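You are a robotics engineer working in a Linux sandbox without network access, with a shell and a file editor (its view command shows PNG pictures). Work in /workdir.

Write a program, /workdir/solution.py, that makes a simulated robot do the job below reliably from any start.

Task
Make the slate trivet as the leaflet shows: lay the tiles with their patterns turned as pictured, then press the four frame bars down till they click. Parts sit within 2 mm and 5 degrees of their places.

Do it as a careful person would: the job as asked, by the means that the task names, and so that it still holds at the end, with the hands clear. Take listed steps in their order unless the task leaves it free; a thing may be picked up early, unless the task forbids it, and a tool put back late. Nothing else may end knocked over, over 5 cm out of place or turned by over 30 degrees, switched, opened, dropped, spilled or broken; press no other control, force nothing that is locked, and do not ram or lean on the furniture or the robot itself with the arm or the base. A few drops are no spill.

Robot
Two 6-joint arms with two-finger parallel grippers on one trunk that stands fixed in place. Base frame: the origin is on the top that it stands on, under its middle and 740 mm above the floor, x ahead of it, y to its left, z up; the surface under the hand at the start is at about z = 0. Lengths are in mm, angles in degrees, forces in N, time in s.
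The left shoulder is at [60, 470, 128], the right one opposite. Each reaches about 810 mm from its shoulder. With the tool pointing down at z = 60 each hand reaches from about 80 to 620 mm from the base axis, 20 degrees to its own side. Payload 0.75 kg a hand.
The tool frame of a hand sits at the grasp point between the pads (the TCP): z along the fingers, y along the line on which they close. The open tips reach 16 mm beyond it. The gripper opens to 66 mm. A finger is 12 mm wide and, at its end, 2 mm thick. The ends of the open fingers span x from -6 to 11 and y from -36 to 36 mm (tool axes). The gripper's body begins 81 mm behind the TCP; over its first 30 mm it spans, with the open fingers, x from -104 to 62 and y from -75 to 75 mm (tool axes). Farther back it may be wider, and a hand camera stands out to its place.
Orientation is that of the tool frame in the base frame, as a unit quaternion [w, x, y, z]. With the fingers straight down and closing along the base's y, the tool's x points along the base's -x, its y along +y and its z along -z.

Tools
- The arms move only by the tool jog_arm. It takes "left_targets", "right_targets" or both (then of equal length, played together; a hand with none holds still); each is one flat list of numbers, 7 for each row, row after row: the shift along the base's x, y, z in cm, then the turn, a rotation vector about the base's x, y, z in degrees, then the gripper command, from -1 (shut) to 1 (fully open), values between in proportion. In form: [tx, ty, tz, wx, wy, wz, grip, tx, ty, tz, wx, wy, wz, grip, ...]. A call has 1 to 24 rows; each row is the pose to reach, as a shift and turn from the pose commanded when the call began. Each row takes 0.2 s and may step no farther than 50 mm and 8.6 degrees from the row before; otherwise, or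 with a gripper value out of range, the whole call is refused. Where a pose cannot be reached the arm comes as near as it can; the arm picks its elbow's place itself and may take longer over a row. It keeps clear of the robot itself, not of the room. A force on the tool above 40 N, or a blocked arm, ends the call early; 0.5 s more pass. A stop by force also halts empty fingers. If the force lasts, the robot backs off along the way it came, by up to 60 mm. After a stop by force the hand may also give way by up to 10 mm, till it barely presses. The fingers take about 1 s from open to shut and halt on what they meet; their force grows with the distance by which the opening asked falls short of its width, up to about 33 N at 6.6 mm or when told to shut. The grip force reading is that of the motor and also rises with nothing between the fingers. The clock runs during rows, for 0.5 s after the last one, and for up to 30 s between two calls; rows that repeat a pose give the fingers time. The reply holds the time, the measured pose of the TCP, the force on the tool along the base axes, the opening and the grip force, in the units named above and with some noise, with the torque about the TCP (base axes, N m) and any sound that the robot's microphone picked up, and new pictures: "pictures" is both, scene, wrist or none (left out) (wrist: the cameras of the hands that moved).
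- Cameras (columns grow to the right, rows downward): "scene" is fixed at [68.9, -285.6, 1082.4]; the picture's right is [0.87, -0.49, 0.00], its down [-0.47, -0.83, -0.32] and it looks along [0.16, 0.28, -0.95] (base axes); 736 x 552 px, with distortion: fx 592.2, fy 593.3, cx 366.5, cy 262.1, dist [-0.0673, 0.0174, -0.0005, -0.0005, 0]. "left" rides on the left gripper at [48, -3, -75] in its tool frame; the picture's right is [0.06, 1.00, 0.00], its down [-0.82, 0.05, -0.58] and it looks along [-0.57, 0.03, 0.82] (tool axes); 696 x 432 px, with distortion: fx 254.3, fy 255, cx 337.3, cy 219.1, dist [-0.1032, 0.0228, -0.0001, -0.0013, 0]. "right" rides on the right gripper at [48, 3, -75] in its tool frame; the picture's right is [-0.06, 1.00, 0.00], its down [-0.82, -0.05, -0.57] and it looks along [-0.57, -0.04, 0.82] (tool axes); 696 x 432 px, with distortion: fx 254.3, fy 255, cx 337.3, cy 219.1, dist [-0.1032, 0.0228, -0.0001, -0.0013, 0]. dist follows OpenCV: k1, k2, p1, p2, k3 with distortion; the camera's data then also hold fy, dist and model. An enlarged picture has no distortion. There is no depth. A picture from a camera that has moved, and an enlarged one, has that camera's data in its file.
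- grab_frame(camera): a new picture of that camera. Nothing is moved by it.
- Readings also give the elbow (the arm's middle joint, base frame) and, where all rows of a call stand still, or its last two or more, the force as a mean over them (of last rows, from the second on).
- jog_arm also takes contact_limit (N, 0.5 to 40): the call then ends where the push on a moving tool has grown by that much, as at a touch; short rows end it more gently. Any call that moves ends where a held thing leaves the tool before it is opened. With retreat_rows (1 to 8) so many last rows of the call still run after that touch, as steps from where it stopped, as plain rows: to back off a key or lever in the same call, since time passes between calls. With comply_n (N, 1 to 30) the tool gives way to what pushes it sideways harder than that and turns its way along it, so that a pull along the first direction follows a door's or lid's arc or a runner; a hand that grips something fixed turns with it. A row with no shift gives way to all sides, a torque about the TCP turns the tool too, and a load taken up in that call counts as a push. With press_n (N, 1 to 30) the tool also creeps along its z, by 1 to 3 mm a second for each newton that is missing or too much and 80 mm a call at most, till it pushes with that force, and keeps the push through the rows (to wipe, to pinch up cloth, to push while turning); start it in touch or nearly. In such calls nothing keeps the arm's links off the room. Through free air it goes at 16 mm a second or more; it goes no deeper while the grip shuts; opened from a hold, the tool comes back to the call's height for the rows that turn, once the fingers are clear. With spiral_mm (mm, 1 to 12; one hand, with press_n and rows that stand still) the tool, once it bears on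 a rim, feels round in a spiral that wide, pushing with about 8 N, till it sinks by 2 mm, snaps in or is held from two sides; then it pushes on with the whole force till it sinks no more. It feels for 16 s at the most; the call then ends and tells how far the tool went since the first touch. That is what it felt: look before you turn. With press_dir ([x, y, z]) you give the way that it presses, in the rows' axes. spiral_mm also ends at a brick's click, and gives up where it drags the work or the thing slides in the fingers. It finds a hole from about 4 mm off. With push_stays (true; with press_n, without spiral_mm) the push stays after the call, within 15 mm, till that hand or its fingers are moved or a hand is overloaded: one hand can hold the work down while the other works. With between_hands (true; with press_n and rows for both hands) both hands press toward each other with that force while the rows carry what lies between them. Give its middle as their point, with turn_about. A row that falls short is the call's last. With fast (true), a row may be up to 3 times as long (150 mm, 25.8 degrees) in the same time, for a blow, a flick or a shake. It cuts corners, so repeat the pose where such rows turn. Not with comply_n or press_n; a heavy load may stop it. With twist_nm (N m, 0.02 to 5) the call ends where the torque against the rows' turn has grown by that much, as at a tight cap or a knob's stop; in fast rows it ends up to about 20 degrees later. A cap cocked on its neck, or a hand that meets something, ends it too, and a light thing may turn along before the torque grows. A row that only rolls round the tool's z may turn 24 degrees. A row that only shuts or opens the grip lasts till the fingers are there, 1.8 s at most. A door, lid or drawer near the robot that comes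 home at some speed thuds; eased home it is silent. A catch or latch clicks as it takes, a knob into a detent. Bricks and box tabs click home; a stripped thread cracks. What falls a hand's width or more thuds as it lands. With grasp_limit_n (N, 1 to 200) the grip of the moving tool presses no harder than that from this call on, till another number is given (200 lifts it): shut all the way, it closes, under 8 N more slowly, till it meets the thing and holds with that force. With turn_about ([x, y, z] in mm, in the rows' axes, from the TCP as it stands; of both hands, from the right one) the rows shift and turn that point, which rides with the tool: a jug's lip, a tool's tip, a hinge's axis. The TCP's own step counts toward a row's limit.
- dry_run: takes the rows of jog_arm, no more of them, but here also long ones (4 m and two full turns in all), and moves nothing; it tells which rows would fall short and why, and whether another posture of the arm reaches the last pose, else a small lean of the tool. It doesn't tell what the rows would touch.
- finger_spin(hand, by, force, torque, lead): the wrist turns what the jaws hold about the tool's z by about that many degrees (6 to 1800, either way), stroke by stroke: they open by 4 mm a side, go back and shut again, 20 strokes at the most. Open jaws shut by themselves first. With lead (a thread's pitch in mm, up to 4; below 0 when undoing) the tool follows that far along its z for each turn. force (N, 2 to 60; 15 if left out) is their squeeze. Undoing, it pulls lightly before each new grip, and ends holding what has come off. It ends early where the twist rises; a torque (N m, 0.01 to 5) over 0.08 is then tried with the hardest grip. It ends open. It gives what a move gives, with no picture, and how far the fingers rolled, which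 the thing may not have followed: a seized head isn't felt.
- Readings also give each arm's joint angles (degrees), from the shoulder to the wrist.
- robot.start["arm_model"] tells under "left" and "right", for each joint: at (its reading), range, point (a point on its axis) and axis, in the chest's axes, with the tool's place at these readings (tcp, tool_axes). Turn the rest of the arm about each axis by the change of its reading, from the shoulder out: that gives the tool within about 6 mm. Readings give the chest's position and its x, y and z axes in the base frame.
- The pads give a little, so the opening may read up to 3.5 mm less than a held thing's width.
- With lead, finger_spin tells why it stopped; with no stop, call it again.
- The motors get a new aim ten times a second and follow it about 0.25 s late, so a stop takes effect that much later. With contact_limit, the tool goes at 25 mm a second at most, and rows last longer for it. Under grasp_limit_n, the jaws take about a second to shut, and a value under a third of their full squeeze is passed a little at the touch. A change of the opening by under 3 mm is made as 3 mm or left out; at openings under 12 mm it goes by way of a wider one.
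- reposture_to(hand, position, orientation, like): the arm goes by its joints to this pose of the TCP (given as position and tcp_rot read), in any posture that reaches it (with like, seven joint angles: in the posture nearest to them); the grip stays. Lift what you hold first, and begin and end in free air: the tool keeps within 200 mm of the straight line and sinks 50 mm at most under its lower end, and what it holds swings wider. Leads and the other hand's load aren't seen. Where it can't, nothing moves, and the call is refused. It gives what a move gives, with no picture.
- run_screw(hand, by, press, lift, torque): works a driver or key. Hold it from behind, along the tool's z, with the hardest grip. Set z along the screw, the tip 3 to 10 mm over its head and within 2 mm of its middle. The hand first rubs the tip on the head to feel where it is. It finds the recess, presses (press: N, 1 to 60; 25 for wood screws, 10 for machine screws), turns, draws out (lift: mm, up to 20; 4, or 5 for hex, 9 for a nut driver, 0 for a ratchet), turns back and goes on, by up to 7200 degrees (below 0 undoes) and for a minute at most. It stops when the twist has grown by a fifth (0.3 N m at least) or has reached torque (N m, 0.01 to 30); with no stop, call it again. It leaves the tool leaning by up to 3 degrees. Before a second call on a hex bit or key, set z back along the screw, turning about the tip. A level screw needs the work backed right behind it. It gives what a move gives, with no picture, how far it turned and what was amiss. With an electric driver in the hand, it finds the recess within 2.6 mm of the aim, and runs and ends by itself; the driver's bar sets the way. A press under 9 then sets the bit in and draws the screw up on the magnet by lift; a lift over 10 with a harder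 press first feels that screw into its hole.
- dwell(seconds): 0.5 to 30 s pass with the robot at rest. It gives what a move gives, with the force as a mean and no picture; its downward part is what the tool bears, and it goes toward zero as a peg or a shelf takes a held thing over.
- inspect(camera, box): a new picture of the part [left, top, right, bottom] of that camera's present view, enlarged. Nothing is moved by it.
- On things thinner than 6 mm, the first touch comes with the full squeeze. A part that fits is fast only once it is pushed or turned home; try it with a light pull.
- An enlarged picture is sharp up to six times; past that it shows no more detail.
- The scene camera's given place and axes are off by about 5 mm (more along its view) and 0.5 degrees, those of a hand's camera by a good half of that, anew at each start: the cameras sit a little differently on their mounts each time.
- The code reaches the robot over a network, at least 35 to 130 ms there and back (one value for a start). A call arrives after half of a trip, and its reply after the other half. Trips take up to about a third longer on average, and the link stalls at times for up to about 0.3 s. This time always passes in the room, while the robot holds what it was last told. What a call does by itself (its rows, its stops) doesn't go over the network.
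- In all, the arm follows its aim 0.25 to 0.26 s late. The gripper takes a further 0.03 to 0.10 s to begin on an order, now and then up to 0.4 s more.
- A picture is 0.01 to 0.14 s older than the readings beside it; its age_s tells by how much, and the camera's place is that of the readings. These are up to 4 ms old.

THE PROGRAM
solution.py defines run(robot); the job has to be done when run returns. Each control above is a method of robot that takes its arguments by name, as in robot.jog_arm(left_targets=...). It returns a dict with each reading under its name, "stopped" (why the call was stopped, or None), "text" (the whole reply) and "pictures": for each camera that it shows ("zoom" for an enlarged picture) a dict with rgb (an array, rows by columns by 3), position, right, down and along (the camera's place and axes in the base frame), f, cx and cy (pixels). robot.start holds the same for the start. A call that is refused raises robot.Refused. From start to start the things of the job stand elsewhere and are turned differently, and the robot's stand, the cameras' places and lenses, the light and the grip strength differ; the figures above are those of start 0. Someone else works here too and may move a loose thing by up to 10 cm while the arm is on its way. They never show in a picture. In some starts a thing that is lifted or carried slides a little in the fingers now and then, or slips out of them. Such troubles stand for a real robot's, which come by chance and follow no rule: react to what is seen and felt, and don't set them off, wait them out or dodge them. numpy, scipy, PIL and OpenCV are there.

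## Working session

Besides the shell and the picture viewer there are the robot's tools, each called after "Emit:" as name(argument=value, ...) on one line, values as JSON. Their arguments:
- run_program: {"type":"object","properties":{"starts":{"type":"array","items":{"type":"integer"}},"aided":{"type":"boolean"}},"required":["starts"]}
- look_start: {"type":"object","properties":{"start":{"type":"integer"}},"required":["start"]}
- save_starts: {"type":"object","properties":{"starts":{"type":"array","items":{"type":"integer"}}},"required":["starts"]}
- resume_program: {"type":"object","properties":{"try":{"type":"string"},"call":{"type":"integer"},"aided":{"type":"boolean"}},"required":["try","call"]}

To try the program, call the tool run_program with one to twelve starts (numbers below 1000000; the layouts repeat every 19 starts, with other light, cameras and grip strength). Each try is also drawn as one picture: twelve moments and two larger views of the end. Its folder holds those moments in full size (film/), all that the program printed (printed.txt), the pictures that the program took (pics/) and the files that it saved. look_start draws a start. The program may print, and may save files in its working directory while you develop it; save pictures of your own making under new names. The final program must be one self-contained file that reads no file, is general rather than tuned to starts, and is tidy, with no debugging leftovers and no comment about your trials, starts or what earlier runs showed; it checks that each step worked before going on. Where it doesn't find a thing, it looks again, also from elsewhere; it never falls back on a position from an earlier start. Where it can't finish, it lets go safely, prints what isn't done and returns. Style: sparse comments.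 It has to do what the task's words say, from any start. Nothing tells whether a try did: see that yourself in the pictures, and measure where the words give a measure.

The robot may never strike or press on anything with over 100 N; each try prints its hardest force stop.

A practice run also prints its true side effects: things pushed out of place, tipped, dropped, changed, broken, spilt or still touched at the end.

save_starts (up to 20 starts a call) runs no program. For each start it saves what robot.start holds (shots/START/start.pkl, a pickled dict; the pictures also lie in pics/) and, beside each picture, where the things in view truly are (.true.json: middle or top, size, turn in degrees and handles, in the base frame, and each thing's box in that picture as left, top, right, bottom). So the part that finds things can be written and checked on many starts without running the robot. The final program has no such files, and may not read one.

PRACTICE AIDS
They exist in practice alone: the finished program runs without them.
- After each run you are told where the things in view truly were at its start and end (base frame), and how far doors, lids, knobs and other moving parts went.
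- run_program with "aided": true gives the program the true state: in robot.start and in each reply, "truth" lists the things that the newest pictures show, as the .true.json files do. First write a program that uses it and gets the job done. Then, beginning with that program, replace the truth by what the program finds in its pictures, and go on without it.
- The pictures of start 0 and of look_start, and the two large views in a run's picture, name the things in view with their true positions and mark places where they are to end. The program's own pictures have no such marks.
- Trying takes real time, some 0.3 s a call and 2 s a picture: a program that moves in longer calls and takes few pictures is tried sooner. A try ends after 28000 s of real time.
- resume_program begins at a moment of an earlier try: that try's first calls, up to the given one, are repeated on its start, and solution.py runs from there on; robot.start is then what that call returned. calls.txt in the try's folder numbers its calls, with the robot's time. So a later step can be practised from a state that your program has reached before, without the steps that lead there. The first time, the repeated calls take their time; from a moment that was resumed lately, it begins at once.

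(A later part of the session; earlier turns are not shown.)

```bash
cd /workdir/dev; cat p5.py p6.py
```

```text
# ---------------------------------------------------------------- finding things

def spot_base(view):
    """The wooden base amid the green mat, in the frame of the view's pose; None if unseen."""
    xs, ys = np.arange(0, 660, 3.0), np.arange(-450, 450, 3.0)
    rgb, seen = view.flat(xs, ys, -TABLE_TOP)
    green = (rgb[..., 1] - rgb[..., 0]) / (rgb[..., 1] + rgb[..., 0] + 20)
    green = (np.clip((green - 0.02) / 0.07, -1, 1) * seen).astype(np.float32)
    grid = np.stack([*np.meshgrid(*[np.arange(-60, 61) * 3.0] * 2, indexing="ij"), np.zeros((121, 121))], -1)
    best, place = 0.6, None
    for yaw in range(-12, 13, 3):
        beyond = (abs(apply(pose(-Z * yaw), grid)[..., :2]) - BASE / 2).max(-1)
        ring, rim = (beyond > 0) & (beyond < 20), (beyond < 0) & (beyond > -20)
        score = cv2.filter2D(green, -1, (ring / ring.sum() - rim / rim.sum()).astype(np.float32))
        i, j = np.unravel_index(score.argmax(), score.shape)
        if score[i, j] > best:
            best, place = score[i, j], pose(Z * yaw, (xs[i], ys[j], -TABLE_TOP))
    return place


class Part:
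    """A tile or a bar. A sun's half disc lies at its +x, a corner's cream at its +x +y."""

    def __init__(self, kind, T, score=0.0):
        self.kind, self.T, self.score = kind, T, score
        self.place, self.nudged = None, False
        self.face, self.top = None, None  # a bar's grain as last seen, and before it was first lifted

    @property
    def size(self):
        return SIZES[self.kind]

    def box(self):
        return self.T, self.size

    def roll(self):
        """How a bar lies turned about its length: 0, +-90 on its side, or +-180 upside down."""
        return 90 * round(np.degrees(np.arctan2(self.T[2, 1], self.T[2, 2])) / 90) * (self.kind in HOLES)

    def width(self, in_hand):
        return abs(np.round(in_hand[1, :3])) @ self.size


def tones(rgb):
    """Redness, yellowness and lightness."""
    log = np.log(rgb + 8)
    return np.stack([log[..., 0] - log[..., 1], log[..., 1] - log[..., 2], log.mean(-1)], -1)


def read_pattern(view, T):
    """The kind of the tile at T, and T turned to match its pattern; None if it is no tile."""
    x, y = (a.ravel() for a in np.meshgrid(*[np.linspace(-20, 20, 17)] * 2))
    best, result = 1.0, None
    for quarter in range(4):
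        turned = T @ pose(Z * 90 * quarter)
        uv = view.pixels(apply(inv(view.pose) @ turned, np.stack([x, y, 0 * x + TILE[2] / 2], 1)))
        tone, seen = tones(view.colours(uv)), view.shows(uv)
        disc = np.hypot(x - 23, y)
        for kind, one, other, channel, least in (("corner", x + y > 4, x + y < -4, 2, 0.15),
                                                 ("sun", disc < 12, disc > 21, 0, 0.14)):
            one, other = tone[one & seen], tone[other & seen]
            if len(one) < 8 or len(other) < 8:
                continue
            contrast = (np.percentile(one[:, channel], 15) - np.percentile(other[:, channel], 85)) / least
            if contrast > best and abs(np.median(other[:, 0]) - 0.02) < 0.17:
                best, result = contrast, (kind, turned)
    if result or seen.sum() < 60:
        return result
    low, high = np.percentile(tone[seen], (8, 92), axis=0)
    if low[0] > 0.26 or low[0] > max(0.15, high[1]):
        return "rust", T
    if low[0] > -0.16 and high[0] < 0.13 and high[1] < 0.07 and high[2] - low[2] < 0.5 and low[2] > 3.9:
        return "gray", T
    return None


def read_grain(view, bar):
    """The streaks of the wood on a bar's upper face; zero where the view does not show them."""
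    along = np.arange(0.5, bar.size[0] / 2 - 2)
    along = along[abs(along - HOLES[bar.kind]) > 7]
    grid = np.stack(np.meshgrid(np.r_[-along[::-1], along], np.linspace(-5.5, 5.5, 12), bar.size[2] / 2), -1)[:, :, 0]
    uv = view.pixels(apply(inv(view.pose) @ bar.T, grid))
    red, seen = np.log(view.colours(uv)[..., 0] + 8), view.shows(uv).all(0)
    return (cv2.GaussianBlur((red - red.mean(0)) * seen, (0, 0), 3, sigmaY=0.7) * seen).ravel()


def likeness(grain, other):
    return max(unit(grain * (turned != 0)) @ unit(turned * (grain != 0)) for turned in (other, other[::-1]))


def recognise(view, kind, T):
    """What the colours say of a part fitted at T: its kind and pose, or None."""
    if kind not in HOLES:
        return read_pattern(view, T)
    if (abs(T[:2, 3]) < BASE / 2 + 5).all():  # the base's pale rim and its pegs have a bar's edges
        spine = apply(T, np.linspace(-X, X, 25) * HOLES[kind]) + Z * SIZES[kind][2] / 2
        uv = view.pixels(apply(inv(view.pose), spine))
        tone = tones(view.colours(uv))[view.shows(uv)]
        if T[2, 3] < 1 or T[2, 3] < 12 and len(tone) and np.median(tone[:, 0] - tone[:, 1] / 2) < 0.085:
            return None
    return kind, T


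def measure(view, kind, T, doubt, others=(), tries=150):
    """Fits a part near the world pose T; the result is a world pose too."""
    into = inv(view.pose)
    found = fit(view, into @ T, lambda eye: part_edges(kind, eye), doubt,
                boxes=[(into @ other.T, other.size) for other in others], tries=tries)
    found.T = view.pose @ found.T
    return found


def off_the_mat(xy):
    return np.r_[xy - np.clip(xy, MAT[0] + 14, MAT[1] - 14), 0]


def resting_poses(kind, xy, yaw):
    """The ways in which a part seen at xy may lie: flat, on its side, or over the mat's or base's edge."""
    size, flat, outside = SIZES[kind], pose(Z * yaw, (*xy, 0)), off_the_mat(xy)
    floors = [MAT_TOP] * int(length(outside) < 26) + [TABLE_TOP] * int(length(outside) > 16)
    if (abs(xy) < BASE / 2 + 10).all():
        floors = [0.0, TILE[2]]
    poses = [shifted(z=z + size[2] / 2) @ flat for z in floors]
    if kind in HOLES:
        poses += [shifted(z=z + size[1] / 2) @ flat @ pose(X * 90) for z in floors]
    if 0 < length(outside) < (85 if kind in HOLES else 50):
        hinge = unit(np.cross(Z, outside))
        turns = [hinge * 14, hinge * 26]
        if kind in HOLES:
            along, across = flat[:3, 0], flat[:3, 1]
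            turns = [across * np.sign(across @ hinge) * a + along * np.sign(along @ hinge) * b
                     for a, b in ((7, 0), (4, 14), (2, 30))]
        poses += [about((*xy, MAT_TOP + 2), turn) @ shifted(z=MAT_TOP + 2) @ flat for turn in turns]
    beside = np.r_[xy - np.clip(xy, 15 - BASE / 2, BASE / 2 - 15), 0]
    if kind not in HOLES and 0 < length(beside) < 45:
        poses += [about((*xy, z), unit(np.cross(Z, beside)) * angle) @ shifted(z=z) @ flat
                  for angle, z in ((16, 1), (32, 7), (48, 11))]
    return poses


def bar_guesses(xy, yaw, seen):
    """The bars of which a red streak of the length seen may be a piece."""
    guesses = []
    for kind in HOLES:
        rest = (SIZES[kind][0] - seen) / 2
        if rest > -20:
            guesses += [(kind, xy + along * pose(Z * yaw)[:2, 0], yaw) for along in ((-rest, rest) if rest > 9 else (0,))]
    return guesses


def identify(view, guesses, others=(), spread=4.0):
    """The part that the view shows, given guesses (kind, xy, yaw) at it; or None."""
    best = None
    for kind, xy, yaw in guesses:
        doubt = (8, 3, 2, spread * 1.5, spread, spread) if kind in HOLES else (5, 5, 6, spread, spread, 3)
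        for T in resting_poses(kind, xy, yaw):
            found = measure(view, kind, T, doubt, others)
            found = measure(view, kind, found.T, np.multiply(doubt, 0.5), others, 40)
            named, score = recognise(view, kind, found.T), found.score * found.support ** 3
            if named and found.support > 0.7 and found.pieces > 14 and TABLE_TOP - 4 < found.T[2, 3] < 35:
                if score > (best.score if best else 10):
                    best = Part(*named, score)
    if best and best.kind in PATTERNS:
        best.T = measure(view, best.kind, best.T, (3, 3, 2, 1.5, 1.5, 4), others, 40).T
    # A bar clicks only the right way up; one that has rolled off the mat has its top facing outward.
    if best and best.T[:3, 2] @ (off_the_mat(best.T[:2, 3]) if best.roll() % 180 else Z) < 0:
        best.T = best.T @ pose(X * 180)
    return best


def is_new(view, part, known):
    """Whether the part is other than the known ones; a picture tells little along its line of sight."""
    sight = unit(part.T[:3, 3] - view.pose[:3, 3])
    for other in known:
        between = part.T[:3, 3] - other.T[:3, 3]
        if length(np.cross(sight, between) if other.kind == part.kind else between) < 8:
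            return False
    return True


def off_limits(points, robot):
    """Where, on the table, the leaflet and the robot's own feet stand."""
    own = apply(inv(robot), points)[..., :2]
    return ((length(own) < 58) | (length(abs(own) - (60, 470)) < 112) | (own[..., 0] < 20)
            | (abs(own[..., 1]) > 580) | (points[..., 0] > 230)
            | (points[..., 0] > 146) & (abs(points[..., 1]) < 225))


def typical(tone, expected, within):
    near = tone[abs(tone[:, 0] - expected[0]) < within, :2]
    return np.median(near, 0) if len(near) > 300 else np.asarray(expected)


def proposals(views, robot, known=()):
    """Where colours that are neither mat nor wood hint at parts: a list of guesses for each."""
    step, level = 1.5, -4.0
    xs, ys = np.arange(-400, 240, step), np.arange(-660, 660, step)
    grid = np.stack([*np.meshgrid(xs, ys, indexing="ij"), np.full((len(xs), len(ys)), level)], -1)
    free = ~off_limits(grid, robot)
    on_mat = ((grid[..., :2] > MAT[0]) & (grid[..., :2] < MAT[1])).all(-1)
    green = (cv2.erode(on_mat.astype(np.uint8), np.ones((17, 17))) > 0) & (abs(grid[..., :2]) > BASE / 2 + 14).any(-1)
    best = np.full(free.shape, 0.55)
    odd, red = np.zeros((2, *free.shape), np.uint8)
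    for view in views:
        rgb, seen = view.flat(xs, ys, level)
        tone = tones(rgb)
        wood = typical(tone[~on_mat & free & seen], (0.19, 0.32), 0.1)
        mat = typical(tone[green & seen], wood - (0.37, 0.14), 0.1)
        redness, yellowness = tone[..., 0] - wood[0], tone[..., 1] - wood[1]
        reddish = (redness > 0) & (redness - 0.5 * yellowness > 0.075) | green & (redness > -0.04)
        pale = (tone[..., 0] > mat[0] + 0.075) & (green | (redness + 0.5 * yellowness < -0.14))
        steep = -unit(grid - view.pose[:3, 3])[..., 2] * (seen & free)
        use = steep > best
        best[use], red[use], odd[use] = steep[use], reddish[use], (reddish | pale)[use]
    for part in known:
        outline = (apply(part.T, CORNERS * (part.size + 3))[:, 1::-1] - (ys[0], xs[0])) / step
        for mask in (odd, red):
            cv2.fillConvexPoly(mask, cv2.convexHull(np.rint(outline).astype(np.int32)), 0)

    def disc(diameter):
        return cv2.getStructuringElement(cv2.MORPH_ELLIPSE, (int(diameter / step) | 1,) * 2)

    def world(column, row):
        return np.array([xs[0] + row * step, ys[0] + column * step])

    odd = cv2.morphologyEx(cv2.morphologyEx(odd, cv2.MORPH_CLOSE, disc(4)), cv2.MORPH_OPEN, disc(8))
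    filled = cv2.filter2D(odd.astype(np.float32), -1, disc(56) / disc(56).sum())
    filled *= cv2.filter2D(odd.astype(np.float32), -1, disc(34) / disc(34).sum()) > 0.85
    smooth = cv2.GaussianBlur(odd.astype(np.float32), (0, 0), 2)
    slope = cv2.Sobel(smooth, -1, 0, 1) + 1j * cv2.Sobel(smooth, -1, 1, 0)
    hints, thin = [], red & odd
    while filled.max() > 0.55 and len(hints) < 30:
        row, column = np.unravel_index(filled.argmax(), filled.shape)
        near = slope[max(row - 22, 0):row + 23, max(column - 22, 0):column + 23]
        hints.append([("rust", world(column, row), np.degrees(np.angle((near ** 4).sum())) / 4)])
        cv2.circle(filled, (int(column), int(row)), int(38 / step), 0, -1)
    thin &= 1 - cv2.dilate(cv2.morphologyEx(odd, cv2.MORPH_OPEN, disc(36)), disc(18))
    thin = cv2.morphologyEx(thin, cv2.MORPH_CLOSE, disc(12))
    for contour in cv2.findContours(thin, cv2.RETR_EXTERNAL, cv2.CHAIN_APPROX_NONE)[0]:
        middle, (a, b), angle = cv2.minAreaRect(contour)
        reach, yaw = max(a, b) * step, 90 - angle if a > b else -angle
        if reach > 90:
            hints.append(bar_guesses(world(*middle), yaw, min(reach, SIZES["long"][0])))
        elif 24 < reach < 44:  # the half disc of a sun whose cream looks like the table
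            hints += [[("rust", world(*middle) + s * 14.5 * pose(Z * yaw)[:2, 1], yaw)] for s in (-1, 1)]
    proposals.dbg = (odd, thin, best)  # DEV
    return hints


def parts_in(views, robot, known=()):
    """All parts, besides the known ones, that these views show."""
    parts = []
    for guesses in proposals(views, robot, known):
        outline = np.vstack([apply(pose(Z * yaw, (*xy, -4)), CORNERS * SIZES[kind] * scale)
                             for kind, xy, yaw in guesses for scale in (0.4, 0.8, 1.2)])

        def worth(view):
            share = view.shows(view.pixels(apply(inv(view.pose), outline))).mean()
            return share and 4 * share + unit(view.pose[:3, 3] - outline.mean(0))[2]

        for view in sorted(filter(worth, views), key=worth, reverse=True)[:2]:
            part = identify(view, guesses, known)
            if part and is_new(view, part, [*parts, *known]):
                parts.append(part)
            if part:
                break
    return parts


def part_on_trivet(view, kind, known):
    """A part of this kind that lies astray on the trivet, where colours tell little; or None."""
    model, yaws = (kind, range(0, 180, 15)) if kind in HOLES else ("rust", range(0, 90, 18))
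    fits = [measure(view, model, pose(Z * yaw, (x, y, 13)), (5, 5, 5, 6, 6, 4), tries=24)
            for x, y, yaw in itertools.product(range(-100, 101, 20), range(-120, 121, 20), yaws)]
    fits = [found for found in fits if all(length(found.T[:3, 3] - other.T[:3, 3]) > 7 for other in known)]
    for found in sorted(fits, key=lambda found: -found.score)[:8]:
        part = identify(view, [(model, found.T[:2, 3], heading(found.T))], known, 2.0)
        if part and part.kind == kind and is_new(view, part, known):
            return part
    return None


# ---------------------------------------------------------------- planning

def box_distance(points, T, size):
    beyond = abs(apply(inv(T), points)) - np.asarray(size) / 2
    return length(np.maximum(beyond, 0)) + np.minimum(beyond.max(-1), 0)


def filled(low, high, step):
    axes = [np.linspace(a, b, int((b - a) / step) + 2) for a, b in zip(low, high)]
    return np.array(list(itertools.product(*axes)))


GRIPPER = np.vstack([filled((-60, -75, 97), (108, 75, 130), 26), filled((-80, -25, 78), (-40, 25, 130), 30),
                     filled((-60, -50, 160), (115, 50, 200), 45), filled((-35, -35, 235), (35, 35, 270), 45)])


def hand_points(opening):
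    finger = [(x, y, z) for z in (0, 3, 6, 10, 15, 22, 32, 44, 57)
              for x in (-6 - 0.21 * z, 0, 6 + 0.26 * z) for y in (0.05 * z, 2 + 0.415 * z)]
    finger = np.vstack([finger, KNUCKLE]) + Y * opening / 2
    return np.vstack([finger, finger * (1, -1, 1), GRIPPER])


def clearance(points, robot, parts):
    """How far the points stay from the furniture, the robot, the base and these parts."""
    own = apply(inv(robot), points)
    x, y, z = points.T
    mat = shifted(*MAT.mean(0), TABLE_TOP), (*(MAT[1] - MAT[0]), 2 * (MAT_TOP - TABLE_TOP))
    pegs = length(points[:, None, :2] - PEG_FEET[:, :2]).min(1) - PEG_RADIUS
    gaps = [z - TABLE_TOP, box_distance(points, *mat), np.maximum(pegs, z - PEG_TOP),
            box_distance(points, shifted(z=MAT_TOP), (*(BASE + 16), -2 * MAT_TOP)),
            length(own[:, :2]) - np.where(own[:, 2] < 80, 58, 36),
            length(abs(own[:, :2]) - (60, 470)) - np.where(own[:, 2] < 25, 115, 90),
            np.maximum.reduce([0.87 * (132 + 0.55 * z - x), abs(y) - 226, z - 290])]
    return min(gap.min() for gap in gaps + [box_distance(points, *part.box()) for part in parts])


def resting(part):
    """The part's pose, raised to where it does not sink into the mat or the table."""
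    points = apply(part.T, filled(-part.size / 2, part.size / 2, 12))
    on_mat = ((points[:, :2] > MAT[0] + 8) & (points[:, :2] < MAT[1] - 8)).all(1)
    return shifted(z=max(0, (np.where(on_mat, MAT_TOP, TABLE_TOP) - points[:, 2]).max() - 0.5)) @ part.T


class Place:
    """Where a part belongs, and the turns about the vertical with which it looks the same."""

    def __init__(self, kind, x, y, yaw, turns):
        self.kind, self.part, self.checked = kind, None, False
        self.T = pose(Z * yaw, (x, y, SIZES[kind][2] / 2))
        self.poses = [self.T @ pose(Z * turn) for turn in range(0, 360, 360 // turns)]

    def nearest(self, T):
        return min(self.poses, key=lambda P: abs(wrap(heading(P) - heading(T))))

    def has_about(self, part):
        """Whether the part lies so nearly in place that fingertips can slide it there."""
        turn, shift = gap(self.nearest(part.T), part.T)
        return part.kind == self.kind and length(turn) < 25 and length(shift[:2]) < 20

    def distance(self, part):
        return box_distance(apply(self.T, filled(-SIZES[self.kind] / 2, SIZES[self.kind] / 2, 9)), *part.box()).min()


def leaflet():
    """The places, in the order of the leaflet's steps."""
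    return ([Place("sun", 0, s * PITCH / 2, -90 * s, 1) for s in (-1, 1)]
            + [Place("rust", a * PITCH, b * PITCH / 2, 0, 4) for a, b in SIGNS]
            + [Place("gray", 0, s * 1.5 * PITCH, 0, 4) for s in (-1, 1)]
            + [Place("corner", a * PITCH, b * 1.5 * PITCH, np.degrees(np.arctan2(-b, -a)) - 45, 1)
               for a, b in SIGNS]
            + [Place("short", 0, s * PEGS["short"][1], 0, 2) for s in (-1, 1)]
            + [Place("long", s * PEGS["long"][0], 0, 90, 2) for s in (-1, 1)])


def grasps(part):
    """(cost, hand pose in the part's frame) for each way to hold it."""
    height, upright = part.size[1 if part.roll() % 180 else 2], pose(X * -part.roll())
    if part.kind in HOLES:
        hole, end = HOLES[part.kind], part.size[0] / 2
        offsets = [(0, 3 - hole), (0, 3 + hole), (1, 0), (1, hole / 2), (1, -hole / 2), (6, end - 11), (6, 11 - end)]
        yaws, steepest, depth = (0, 180), 30, 3.0 if abs(part.roll()) == 180 else 6.0
    else:
        offsets = [(0, 0), (0.6, -6), (0.6, 6)]
        yaws, steepest, depth = (0, 90, 180, 270), 50, 5.0
    return [(cost + (pitch / 13) ** 2 + 0.2 * (pitch < 0),
             upright @ pose(Z * yaw) @ pose(Y * pitch, (offset, 0, height / 2 - depth + abs(pitch) / 20)))
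            for yaw in yaws for cost, offset in offsets for pitch in range(-steepest, steepest + 1, 10)]


def setting_down(part, spot, grasp):
    """The pose in which to let the part go at a spot: tipped, if it is to roll on or the hand would lean too far."""
    if part.roll():
        past_balance = 60 if abs(part.roll()) == 180 else 47
        T = spot @ pose(X * (part.roll() - past_balance * np.sign(part.roll())))
    else:
        T = spot @ pose(unit(np.cross(grasp[:3, 2], Z)) * max(0, lean(grasp) - 30))
    return shifted(z=MAT_TOP - apply(T, CORNERS * part.size)[:, 2].min()) @ T


def strain(arm, T):
    """What it costs to work at T with this arm: little in a bent posture, infinite out of reach."""
    key = tuple(np.round(T[:3] * (300, 300, 300, 1)).ravel())
    if key not in arm.strains:
        q, above = arm.solve(T), arm.solve(shifted(z=32) @ T)
        forearm = np.linspace(arm.pivots[1], apply(inv(arm.placed()) @ T, 100 * Z), 20)
        arm.strains[key] = np.inf if q is None or above is None or length(forearm[:, :2]).min() < 95 else (
            (max(0, 56 - above[2]) / 12) ** 2 + (max(0, abs(q[5]) - 150) / 10) ** 2)
    return arm.strains[key]


def carrying_height(part, grasp):
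    """High enough for the far end of a part that sags in the fingers."""
    return 36 + 0.15 * (part.size[0] / 2 + abs(grasp[0, 3])) * (part.kind in HOLES)


def route(arm, start, T, points, parts, height):
    """Joints from start up to a height, across and down to T, clear of everything; or None."""
    def raised(P, q=None):
        for z in np.linspace(height, 22 + (height - 36) / 2, 4):
            joints = arm.solve(shifted(z=max(0, z - P[2, 3])) @ P, q)
            if joints is not None:
                return joints
        return None

    end, first, last = arm.solve(T), raised(arm.hand(start), start), raised(T)
    if end is None or last is None:
        return None
    first = start if first is None else first

    def room(q):
        return clearance(apply(arm.hand(q), points), arm.placed(), parts)

    least = min(2, room(first) - 1)
    ends, detours = (arm.hand(first), arm.hand(last)), [[]]
    for x, y, z in ((-50, 170, height), (-100, 60, height), (-110, 280, height), (-70, 220, 130)):
        detours.append([arm.solve(shifted(*((x, arm.sign * y, z) - P[:3, 3])) @ P) for P in ends])
    for ahead in (-90, -50):  # out from the trunk first
        detours.append([arm.solve(shifted(x=max(0, ahead - P[0, 3])) @ P) for P in ends])
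    for detour in detours:
        if any(q is None for q in detour):
            continue
        stops = [first, *detour, last]
        across = [q for a, b in zip(stops, stops[1:]) for q in arm.line(a, b)]
        if all(room(q) > least for q in across):
            return arm.line(start, first, 12) + across + arm.line(last, end, 15)
    return None
```

```bash
cd /workdir/dev; sed -n 1,400p p7.py
```

```text
# ---------------------------------------------------------------- the job

AHEAD, CLOSE = (180, 0, 516, 210), (150, 20, 530, 257)
WIDE, WIDEST = (110, 0, 570, 287), (70, 0, 610, 337)
QUARTERS = np.arange(0, 360, 90)
PATIENCE = 12

Plan = namedtuple("Plan", "cost part arm grasp opening place target")


def cheapest(plans):
    return sorted(plans, key=lambda plan: plan[0])


class Job:
    def __init__(self, robot):
        self.robot = robot
        self.arms = [Arm(robot, side) for side in ("left", "right")]
        self.places, self.parts, self.lost = leaflet(), [], []
        self.active, self.busy, self.held, self.in_hand = None, None, None, None
        self.failed, self.setbacks, self.surveys = [], Counter(), 0

    # ------------------------------------------------------------ getting about

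    def others(self, part=None):
        return [other for other in self.parts if other is not part and other is not self.held]

    def nearest_arm(self, T):
        return min(self.arms, key=lambda arm: length(T[:3, 3] - arm.shoulder()) - 60 * (arm is self.active))

    def outline(self, arm, part=None, in_hand=None):
        points = hand_points(arm.opening)
        if part is not None:
            points = np.vstack([points, apply(in_hand, filled(-part.size / 2, part.size / 2, 14))])
        return points

    def travel(self, arm, T, within=4.0):
        if self.active is not arm:
            self.park()
        self.active = arm
        points = self.outline(arm, self.held, self.in_hand)
        height = carrying_height(self.held, inv(self.in_hand)) if self.held else 50
        way = route(arm, arm.q, T, points, self.others(), height)
        if way is None:
            raise Trouble("there is no clear way")
        arm.follow(way)
        if length(gap(arm.hand(), T)[1]) > within:
            arm.go(T, within)

    def park(self):
        if self.active:
            self.travel(self.active, self.active.placed() @ self.active.rest, 25)
        self.active = None

    def pose_over(self, arm, spot, yaws):
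        """The easiest pose with the fingertips at this spot on the trivet."""
        poses = []
        for yaw, pitch in itertools.product(yaws, (0, -10, 10, -20, 20)):
            T = pose(Z * yaw, spot) @ pose(Y * pitch)
            poses.append((strain(arm, T) + (pitch / 13) ** 2 + abs(wrap(yaw - heading(arm.hand()))) / 90, T))
        for cost, T in cheapest(poses):
            if cost < np.inf and clearance(apply(shifted(z=14) @ T, hand_points(OPEN)), arm.placed(), []) > 2:
                return T
        raise Trouble("a spot on the base is out of reach")

    # ------------------------------------------------------------ looking

    def sight_base(self, arm, view, doubt=(0.5, 0.5, 0.5, 1.5, 1.5, 1.5), tries=100):
        """Fits the base in a hand's picture and learns from it; gives the base as the arm sees it."""
        boxes = [(inv(view.pose) @ part.T, part.size) for part in self.parts]
        laid = [part for part in self.parts if part.place]
        found = fit(view, inv(view.pose), lambda eye: trivet_edges(laid, eye), doubt,
                    arm.hand(view.q)[:3, 3], boxes, tries)
        say("  base", round(found.support, 2), found.pieces, np.r_[gap(arm.hand(view.q), inv(found.T) @ inv(arm.eye))], found.spread)  # DEV
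        if found.support < 0.7 or found.pieces < 11:
            return None
        arm.learn(view, found)
        return view.pose @ found.T

    def base_view(self, arm, view):
        """The view, placed by the base itself where that shows."""
        base = self.sight_base(arm, view)
        if base is not None:
            view.pose = inv(base) @ view.pose
        return view

    def calibrate(self, arm):
        arm.sightings = []
        for x, y, z, yaw, pitch in ((-25, 50, 120, 0, 0), (-50, 60, 150, 0, -10), (0, 90, 70, -90, -15),
                                    (-50, 40, 70, -170, 0), (-30, 50, 60, 20, 15), (-30, 80, 70, -130, -20),
                                    (-60, 90, 60, -30, -15), (-70, 70, 80, -60, 0)):
            T = pose(Z * yaw * arm.sign, (x, y * arm.sign, z)) @ pose(Y * pitch)
            if len(arm.sightings) < 5 and arm.solve(T) is not None:
                self.travel(arm, T, 10)
                doubt = np.repeat((1.5, 5) if arm.sightings else (3.5, 12), 3)
                self.sight_base(arm, arm.look(AHEAD), doubt, 300 if arm.sightings else 900)
        say("errors", arm.errors, arm.placed()[:3, 3])  # DEV
        return len(arm.sightings) >= 3

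    def base_guesses(self):
        """Where the base may stand: by the scene camera first, then by the hands' cameras."""
        yield spot_base(View(self.robot.start["pictures"]["scene"]))
        self.park()
        yield spot_base(View(self.robot.grab_frame(camera="scene")["pictures"]["scene"]))
        for arm, x in itertools.product(self.arms, (270, 220)):
            self.park()
            arm.go(arm.placed() @ shifted(x, arm.sign * 120, 330), 20)
            self.active, view = arm, arm.look()
            view.pose = view.given
            yield spot_base(view)

    def set_up(self):
        tag("finger")  # DEV
        for arm in self.arms:
            arm.set_grip(OPEN)
            for _ in range(4):
                if arm.find_fingers():
                    break
                arm.go(shifted(-15, arm.sign * 45, 0) @ arm.hand(), 10)
        tag("calib")  # DEV
        for arm in self.arms:
            arm.go(arm.placed() @ arm.rest, 25, step=35)
        for base in self.base_guesses():
            if base is not None:
                for arm in self.arms:
                    arm.stand, arm.errors = inv(base), 0 * arm.errors
                if all(self.calibrate(arm) for arm in self.arms):
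                    return
        raise Trouble("the base was not found")

    def lacking(self):
        return Counter(place.kind for place in self.places) - Counter(part.kind for part in self.parts)

    def survey(self):
        """Looks over the whole table, each time from elsewhere, for the parts that are not in place."""
        tag("survey")  # DEV
        views, (y, z) = [], ((240, 250), (190, 260), (290, 265))[self.surveys % 3]
        self.surveys += 1
        for arm in sorted(self.arms, key=lambda arm: arm is not self.active):
            arm.set_grip(OPEN)
            for x, pitch in ((220, 26), (235, 3), (315, 0), (350, -14)):
                self.travel(arm, arm.placed() @ pose(Y * pitch, (x, arm.sign * y, z)), 15)
                views += [arm.look((20, 0, 360, 212)), arm.look((320, 0, 660, 212))]
        earlier = [part for part in self.parts if not part.place]
        self.parts = [part for part in self.parts if part.place]
        self.parts += parts_in(views, arm.placed(), self.parts)
        for view in views:  # glare hides a part from one side only
            if self.lacking():
                self.parts += [part for part in parts_in([view], arm.placed(), self.parts) if part.kind in self.lacking()]
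        for part in earlier:
            if part.kind in self.lacking() and all(box_distance(part.T[:3, 3], *other.box()) > 5 for other in self.parts):
                self.parts.append(part)
        self.recall(earlier)
        say("survey", len(self.parts), self.lacking())  # DEV

    def recall(self, earlier):
        """Hands the grain of each bar as it was known on to the one found nearest to it."""
        pairs = [(length(old.T[:3, 3] - new.T[:3, 3]), old, new) for old in earlier + self.lost
                 for new in self.parts if new.kind == old.kind and not new.place]
        self.lost, matched = earlier + self.lost, []
        for _, old, new in cheapest(pairs):
            if old in self.lost and new not in matched:
                new.top = old.top
                self.lost.remove(old)
                matched.append(new)

    def look_over(self, arm, xy, height, yaws, box=WIDE):
        """A picture of xy from about above it, with the first of these headings that can be had."""
        arm.grip = OPEN
        for back, pitch, yaw in itertools.product((0, 40, 80), (0, -15), yaws):
            aim = pose(Z * yaw, (*xy, 0)) @ pose(Y * pitch) @ shifted(10 - 0.12 * height - back, 0, height)
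            if arm.solve(aim) is None or clearance(apply(aim, hand_points(OPEN)), arm.placed(), []) < 5:
                continue
            try:
                self.travel(arm, aim, 10)
            except Trouble:
                continue
            return arm.look(box)
        raise Trouble("there is no place to look from")

    def look_around(self, arm, kind, xy):
        """Looks from two sides for a part of this kind, near xy, that is not known yet."""
        tag("again")  # DEV
        for height, turn in ((150, 0), (210, 180)):
            yaws = [-arm.sign * (turn + more) for more in (0, 45, 90, -45)]
            view = self.look_over(arm, xy, height, yaws, WIDEST)
            found = [new for new in parts_in([view], arm.placed(), self.parts) if new.kind == kind]
            if not found and self.busy and (abs(xy) < BASE / 2 + 50).all():
                found = filter(None, [part_on_trivet(self.base_view(arm, view), kind, self.parts)])
            for new in sorted(found, key=lambda new: -new.score):
                say("found again", kind, new.T[:3, 3], new.T[:2, 3] - xy, round(lean(new.T)), round(new.score))  # DEV
                return new
        return None

    def find_again(self, arm, part):
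        self.parts.remove(part)
        self.lost.append(part)
        new = self.look_around(arm, part.kind, part.T[:2, 3])
        if new:
            part.T = new.T
            self.parts.append(self.lost.pop())

    def confirm(self, view, part, doubt):
        """Refines a part's pose from the view; False if it is not there."""
        found = measure(view, part.kind, part.T, doubt, self.others(part))
        say("  part", part.kind, round(found.support, 2), found.pieces, np.r_[gap(part.T, found.T)], found.spread)  # DEV
        named = found.support > 0.7 and found.pieces > 13 and recognise(view, part.kind, found.T)
        if named:
            part.kind, part.T = named
        return bool(named)

    # ------------------------------------------------------------ choosing

    def neighbours(self, place, direction):
        """Whether a laid tile adjoins the place on this side."""
        beside = place.T[:3, 3] + PITCH * direction
        return any(other.part and length(other.T[:3, 3] - beside) < 20 for other in self.places[:12])

    def holds(self, part):
        """Plans, as yet without a goal, for taking the part where it lies."""
        found, lying, others = [], resting(part), self.others(part)
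        for arm, (cost, grasp) in itertools.product(self.arms, grasps(part)):
            T = lying @ grasp
            if length(T[:3, 3] - arm.shoulder()) > 720 or strain(arm, T) == np.inf:
                continue
            cost += 0.5 * strain(arm, T) + 6 * sum(length(np.r_[gap(T, tried)]) < 25 for tried in self.failed)
            for spare, risk in ((11, 0), (6, 4)):
                opening = part.width(inv(grasp)) + spare
                room = min(clearance(apply(shifted(z=up) @ T, hand_points(opening)), arm.placed(), others)
                           for up in (0, 12, 55))
                if room > 1:
                    found.append(Plan(cost + risk + 1.5 * max(0, 4.2 - room), part, arm, grasp, opening, None, None))
                    break
        return cheapest(found)

    def fit_cost(self, arm, place, target, grasp):
        T = target @ grasp
        if place.kind in HOLES and abs(abs(grasp[0, 3]) - HOLES[place.kind]) > 5:
            return np.inf  # held elsewhere than at a hole, a bar pivots in the fingers when it meets the peg
        if lean(T) > 24 or strain(arm, T) == np.inf:
            return np.inf
        if clearance(apply(shifted(z=14) @ T, hand_points(54)), arm.placed(), []) < 2:
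            return np.inf
        cost = strain(arm, T) + 0.5 * (arm is not self.active)
        if place.kind not in HOLES:
            jaws = np.round(T[:3, 1])
            cost += (0, 3, 30)[self.neighbours(place, jaws) + self.neighbours(place, -jaws)]
            tips = apply(T, [Y * 26, Y * -26])
            cost += 2 * (length(tips[:, None, :2] - PEG_FEET[:, :2]).min() < 12)
        return cost

    def options(self, part):
        """Plans that bring the part straight to a free place."""
        found = []
        places = [place for place in self.places if place.kind == part.kind and not place.part
                  and all(other.place or place.distance(other) > 1 for other in self.others(part))]
        for hold, place in itertools.product(self.holds(part), places):
            for target in place.poses:
                way = length(target[:3, 3] - part.T[:3, 3]) / 250 + abs(wrap(heading(target) - heading(part.T))) / 300
                cost = hold.cost + way + self.fit_cost(hold.arm, place, target, hold.grasp)
                if cost < 40:
                    found.append(hold._replace(cost=cost, place=place, target=target))
        return cheapest(found)

    def free_spots(self, part):
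        """Poses on the mat, well apart, where the part can be put down; the roomy and near ones first."""
        spots, chosen = [], []
        for x, y, yaw in itertools.product(range(-150, 51, 20), range(-320, 321, 20), (0, 90)):
            T = pose(Z * yaw, (x, y, MAT_TOP + part.size[2] / 2))
            points = apply(T, filled(-part.size / 2, part.size / 2, 14))
            if (points[:, :2] > MAT[0] + 8).all() and (points[:, :2] < MAT[1] - 8).all():
                boxes = [(np.eye(4), (*(BASE + 16), 60))] + [other.box() for other in self.others(part)]
                room = min(box_distance(points, *box).min() for box in boxes)
                far = length(T[:3, 3] - (-100, 0, 0)) + length(T[:3, 3] - part.T[:3, 3])
                spots += [(far + 15 * max(0, 25 - room), T)] * int(room > 10)
        for _, T in cheapest(spots):
            if all(length(T[:3, 3] - other[:3, 3]) > 50 for other in chosen):
                chosen.append(T)
        return chosen

    def room_to_set(self, plan):
        """Whether the hand has room to put the part down on the mat and let it go."""
        rolled = bool(plan.part.roll())
        points = apply(plan.target @ plan.grasp, hand_points(plan.part.width(inv(plan.grasp)) + (3 if rolled else 9)))
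        return clearance(points + 2 * rolled * Z, plan.arm.placed(), self.others(plan.part)) > 2

    def detours(self, part):
        """Plans that put the part down on the mat, from where it can be brought straight to a place."""
        holds, found, now, tried = self.holds(part)[:20], [], part.T, 0
        for spot in self.free_spots(part) if holds else ():
            plans = [hold._replace(target=setting_down(part, spot @ pose(Z * turn), hold.grasp))
                     for hold in holds for turn in QUARTERS[::1 + (part.kind in HOLES)]]
            plans = list(filter(self.room_to_set, plans))
            part.T = spot
            onward = self.options(part) if plans else []
            part.T, tried = now, tried + bool(plans)
            for plan in plans if onward else ():
                cost = 6 + onward[0].cost + plan.cost + abs(wrap(heading(plan.target) - heading(now))) / 200
                cost += strain(plan.arm, plan.target @ plan.grasp)
                found += [plan._replace(cost=cost)] * int(cost < np.inf)
            if len(found) > 60 or tried == 12:
                break
        return cheapest(found)

    def passable(self, plan, start=None):
        points = self.outline(plan.arm, plan.part, inv(plan.grasp))
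        start = plan.arm.solve(resting(plan.part) @ plan.grasp) if start is None else start
        end = shifted(z=28) @ plan.target @ plan.grasp
        return route(plan.arm, start, end, points, self.others(plan.part), carrying_height(plan.part, plan.grasp)) is not None

    def choose(self, parts):
        """The best plan for one of these parts, or None."""
        plans = cheapest(plan for part in parts for plan in self.options(part)[:12])
        best = next(filter(self.passable, plans), None)
        if best is None or best.cost > 14:
            plans = [plan for part in parts for plan in self.detours(part)[:30]] + [best] * bool(best)
            best = next(filter(self.passable, cheapest(plans)), None)
        return best

    # ------------------------------------------------------------ taking and carrying

    def spot_bar(self, arm, part):
        """Refines a bar's pose from above, and tells by its grain whether it has turned over."""
        yaws = sorted(heading(part.T) + QUARTERS[1::2], key=lambda yaw: abs(wrap(yaw + 40 * arm.sign)))
        view = self.look_over(arm, part.T[:2, 3], 105, yaws + [0, -90 * arm.sign], (130, 0, 550, 262))
        seen = identify(view, bar_guesses(part.T[:2, 3], heading(part.T), part.size[0]), self.others(part))
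        if seen is None:
            return False
        if seen.kind != part.kind:
            part.kind, part.top = seen.kind, None
        if seen.roll():
            part.face, over = None, part.roll() % 180 and seen.T[:3, 2] @ part.T[:3, 2] < 0
        else:
            part.face = read_grain(view, seen)
            over = part.top is not None and likeness(part.face, part.top) < 0.88
            if part.top is not None: say("GRAIN", part.kind, likeness(part.face, part.top))  # DEV
        T = seen.T @ pose(X * 180 * over)
        part.T = min((T, T @ pose(Z * 180)), key=lambda T: length(gap(T, part.T)[0]))
        return True

    def pick(self, plan):
        """Takes the part; False if it has to be chosen anew because it is not as it was thought to be."""
        tag("pick")  # DEV
        arm, part, grasp = plan.arm, plan.part, plan.grasp
        kind, before, width = part.kind, part.T, part.width(inv(grasp))
        up = unit((part.T @ grasp)[:3, 2] * 0.3 + Z * 0.7)
        arm.grip = OPEN
        self.failed.append(part.T @ grasp)
        if kind in HOLES:
            there = self.spot_bar(arm, part)
        else:
            self.travel(arm, shifted(*up * 45) @ part.T @ grasp)
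            there = self.confirm(arm.look(CLOSE), part, (4, 4, 4, 4, 4, 3))
        if there:
            turn, shift = gap(before, part.T)
            if part.kind != kind or length(turn) > 12 or length(shift) > 15:
                self.failed.pop()
                return False
            arm.grip = plan.opening
            self.travel(arm, shifted(*up * 18) @ part.T @ grasp, 2.5 if plan.opening > width + 8 else 1.2)
            there = self.confirm(arm.look(CLOSE), part, (1, 0.4, 1, 1, 1, 0.6) if kind in HOLES else (1.5,) * 6)
        if not there:
            self.find_again(arm, part)
            return False
        T = part.T @ grasp
        arm.go(shifted(*up) @ T, (2, 2, 1.5), rounds=3, step=6)
        if abs(gap(arm.hand(), T)[1] @ up) > 0.9:
            arm.go(T, (2, 2, 0.9), rounds=3)
        say("  grasp", np.r_[gap(T, arm.hand())], arm.force)  # DEV
        if length(gap(arm.hand(), T)[1]) > 4.5 or gap(T, arm.hand())[1] @ up > 3:
            raise Trouble("the fingers did not get down beside the part")
        arm.set_grip(width - 10)
        say("  width", arm.opening, np.r_[gap(T, arm.hand())], arm.force)  # DEV
        if not width - 5 < arm.opening < width + 1.5:
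            raise Trouble("the part was not gripped")
        self.failed.pop()
        turn, shift = gap(inv(grasp), inv(arm.hand()) @ part.T)
        self.held, self.in_hand = part, about(inv(grasp)[:3, 3], turn * Y, shift * (X + Z)) @ inv(grasp)
        part.nudged, part.top = False, part.face if part.top is None else part.top
        return True

    def check_hold(self, arm, view):
        """Measures how the held part sits between the fingers, where it may have slid."""
        part, hand = self.held, arm.hand(view.q)
        into = inv(view.pose) @ hand
        for loose in (1, 3) if arm.opening > arm.grip + 3 else ():
            doubt = np.array([0.4, 4 * loose, 0.4, 3 * loose, 0.4, 1.5 * loose])
            if abs(self.in_hand[1, 0]) > 0.7:
                doubt = doubt[[1, 0, 2, 4, 3, 5]]
            found = fit(view, into @ self.in_hand, lambda eye: part_edges(part.kind, eye), doubt,
                        inv(self.in_hand)[:3, 3])
            say("  hold", round(found.support, 2), found.pieces, np.r_[gap(self.in_hand, inv(into) @ found.T)], found.spread, arm.opening)  # DEV
            if found.support > 0.6:
                self.in_hand = inv(into) @ found.T
                part.T = hand @ self.in_hand
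                return
        raise Trouble("the part is not in the hand as it should be")
```

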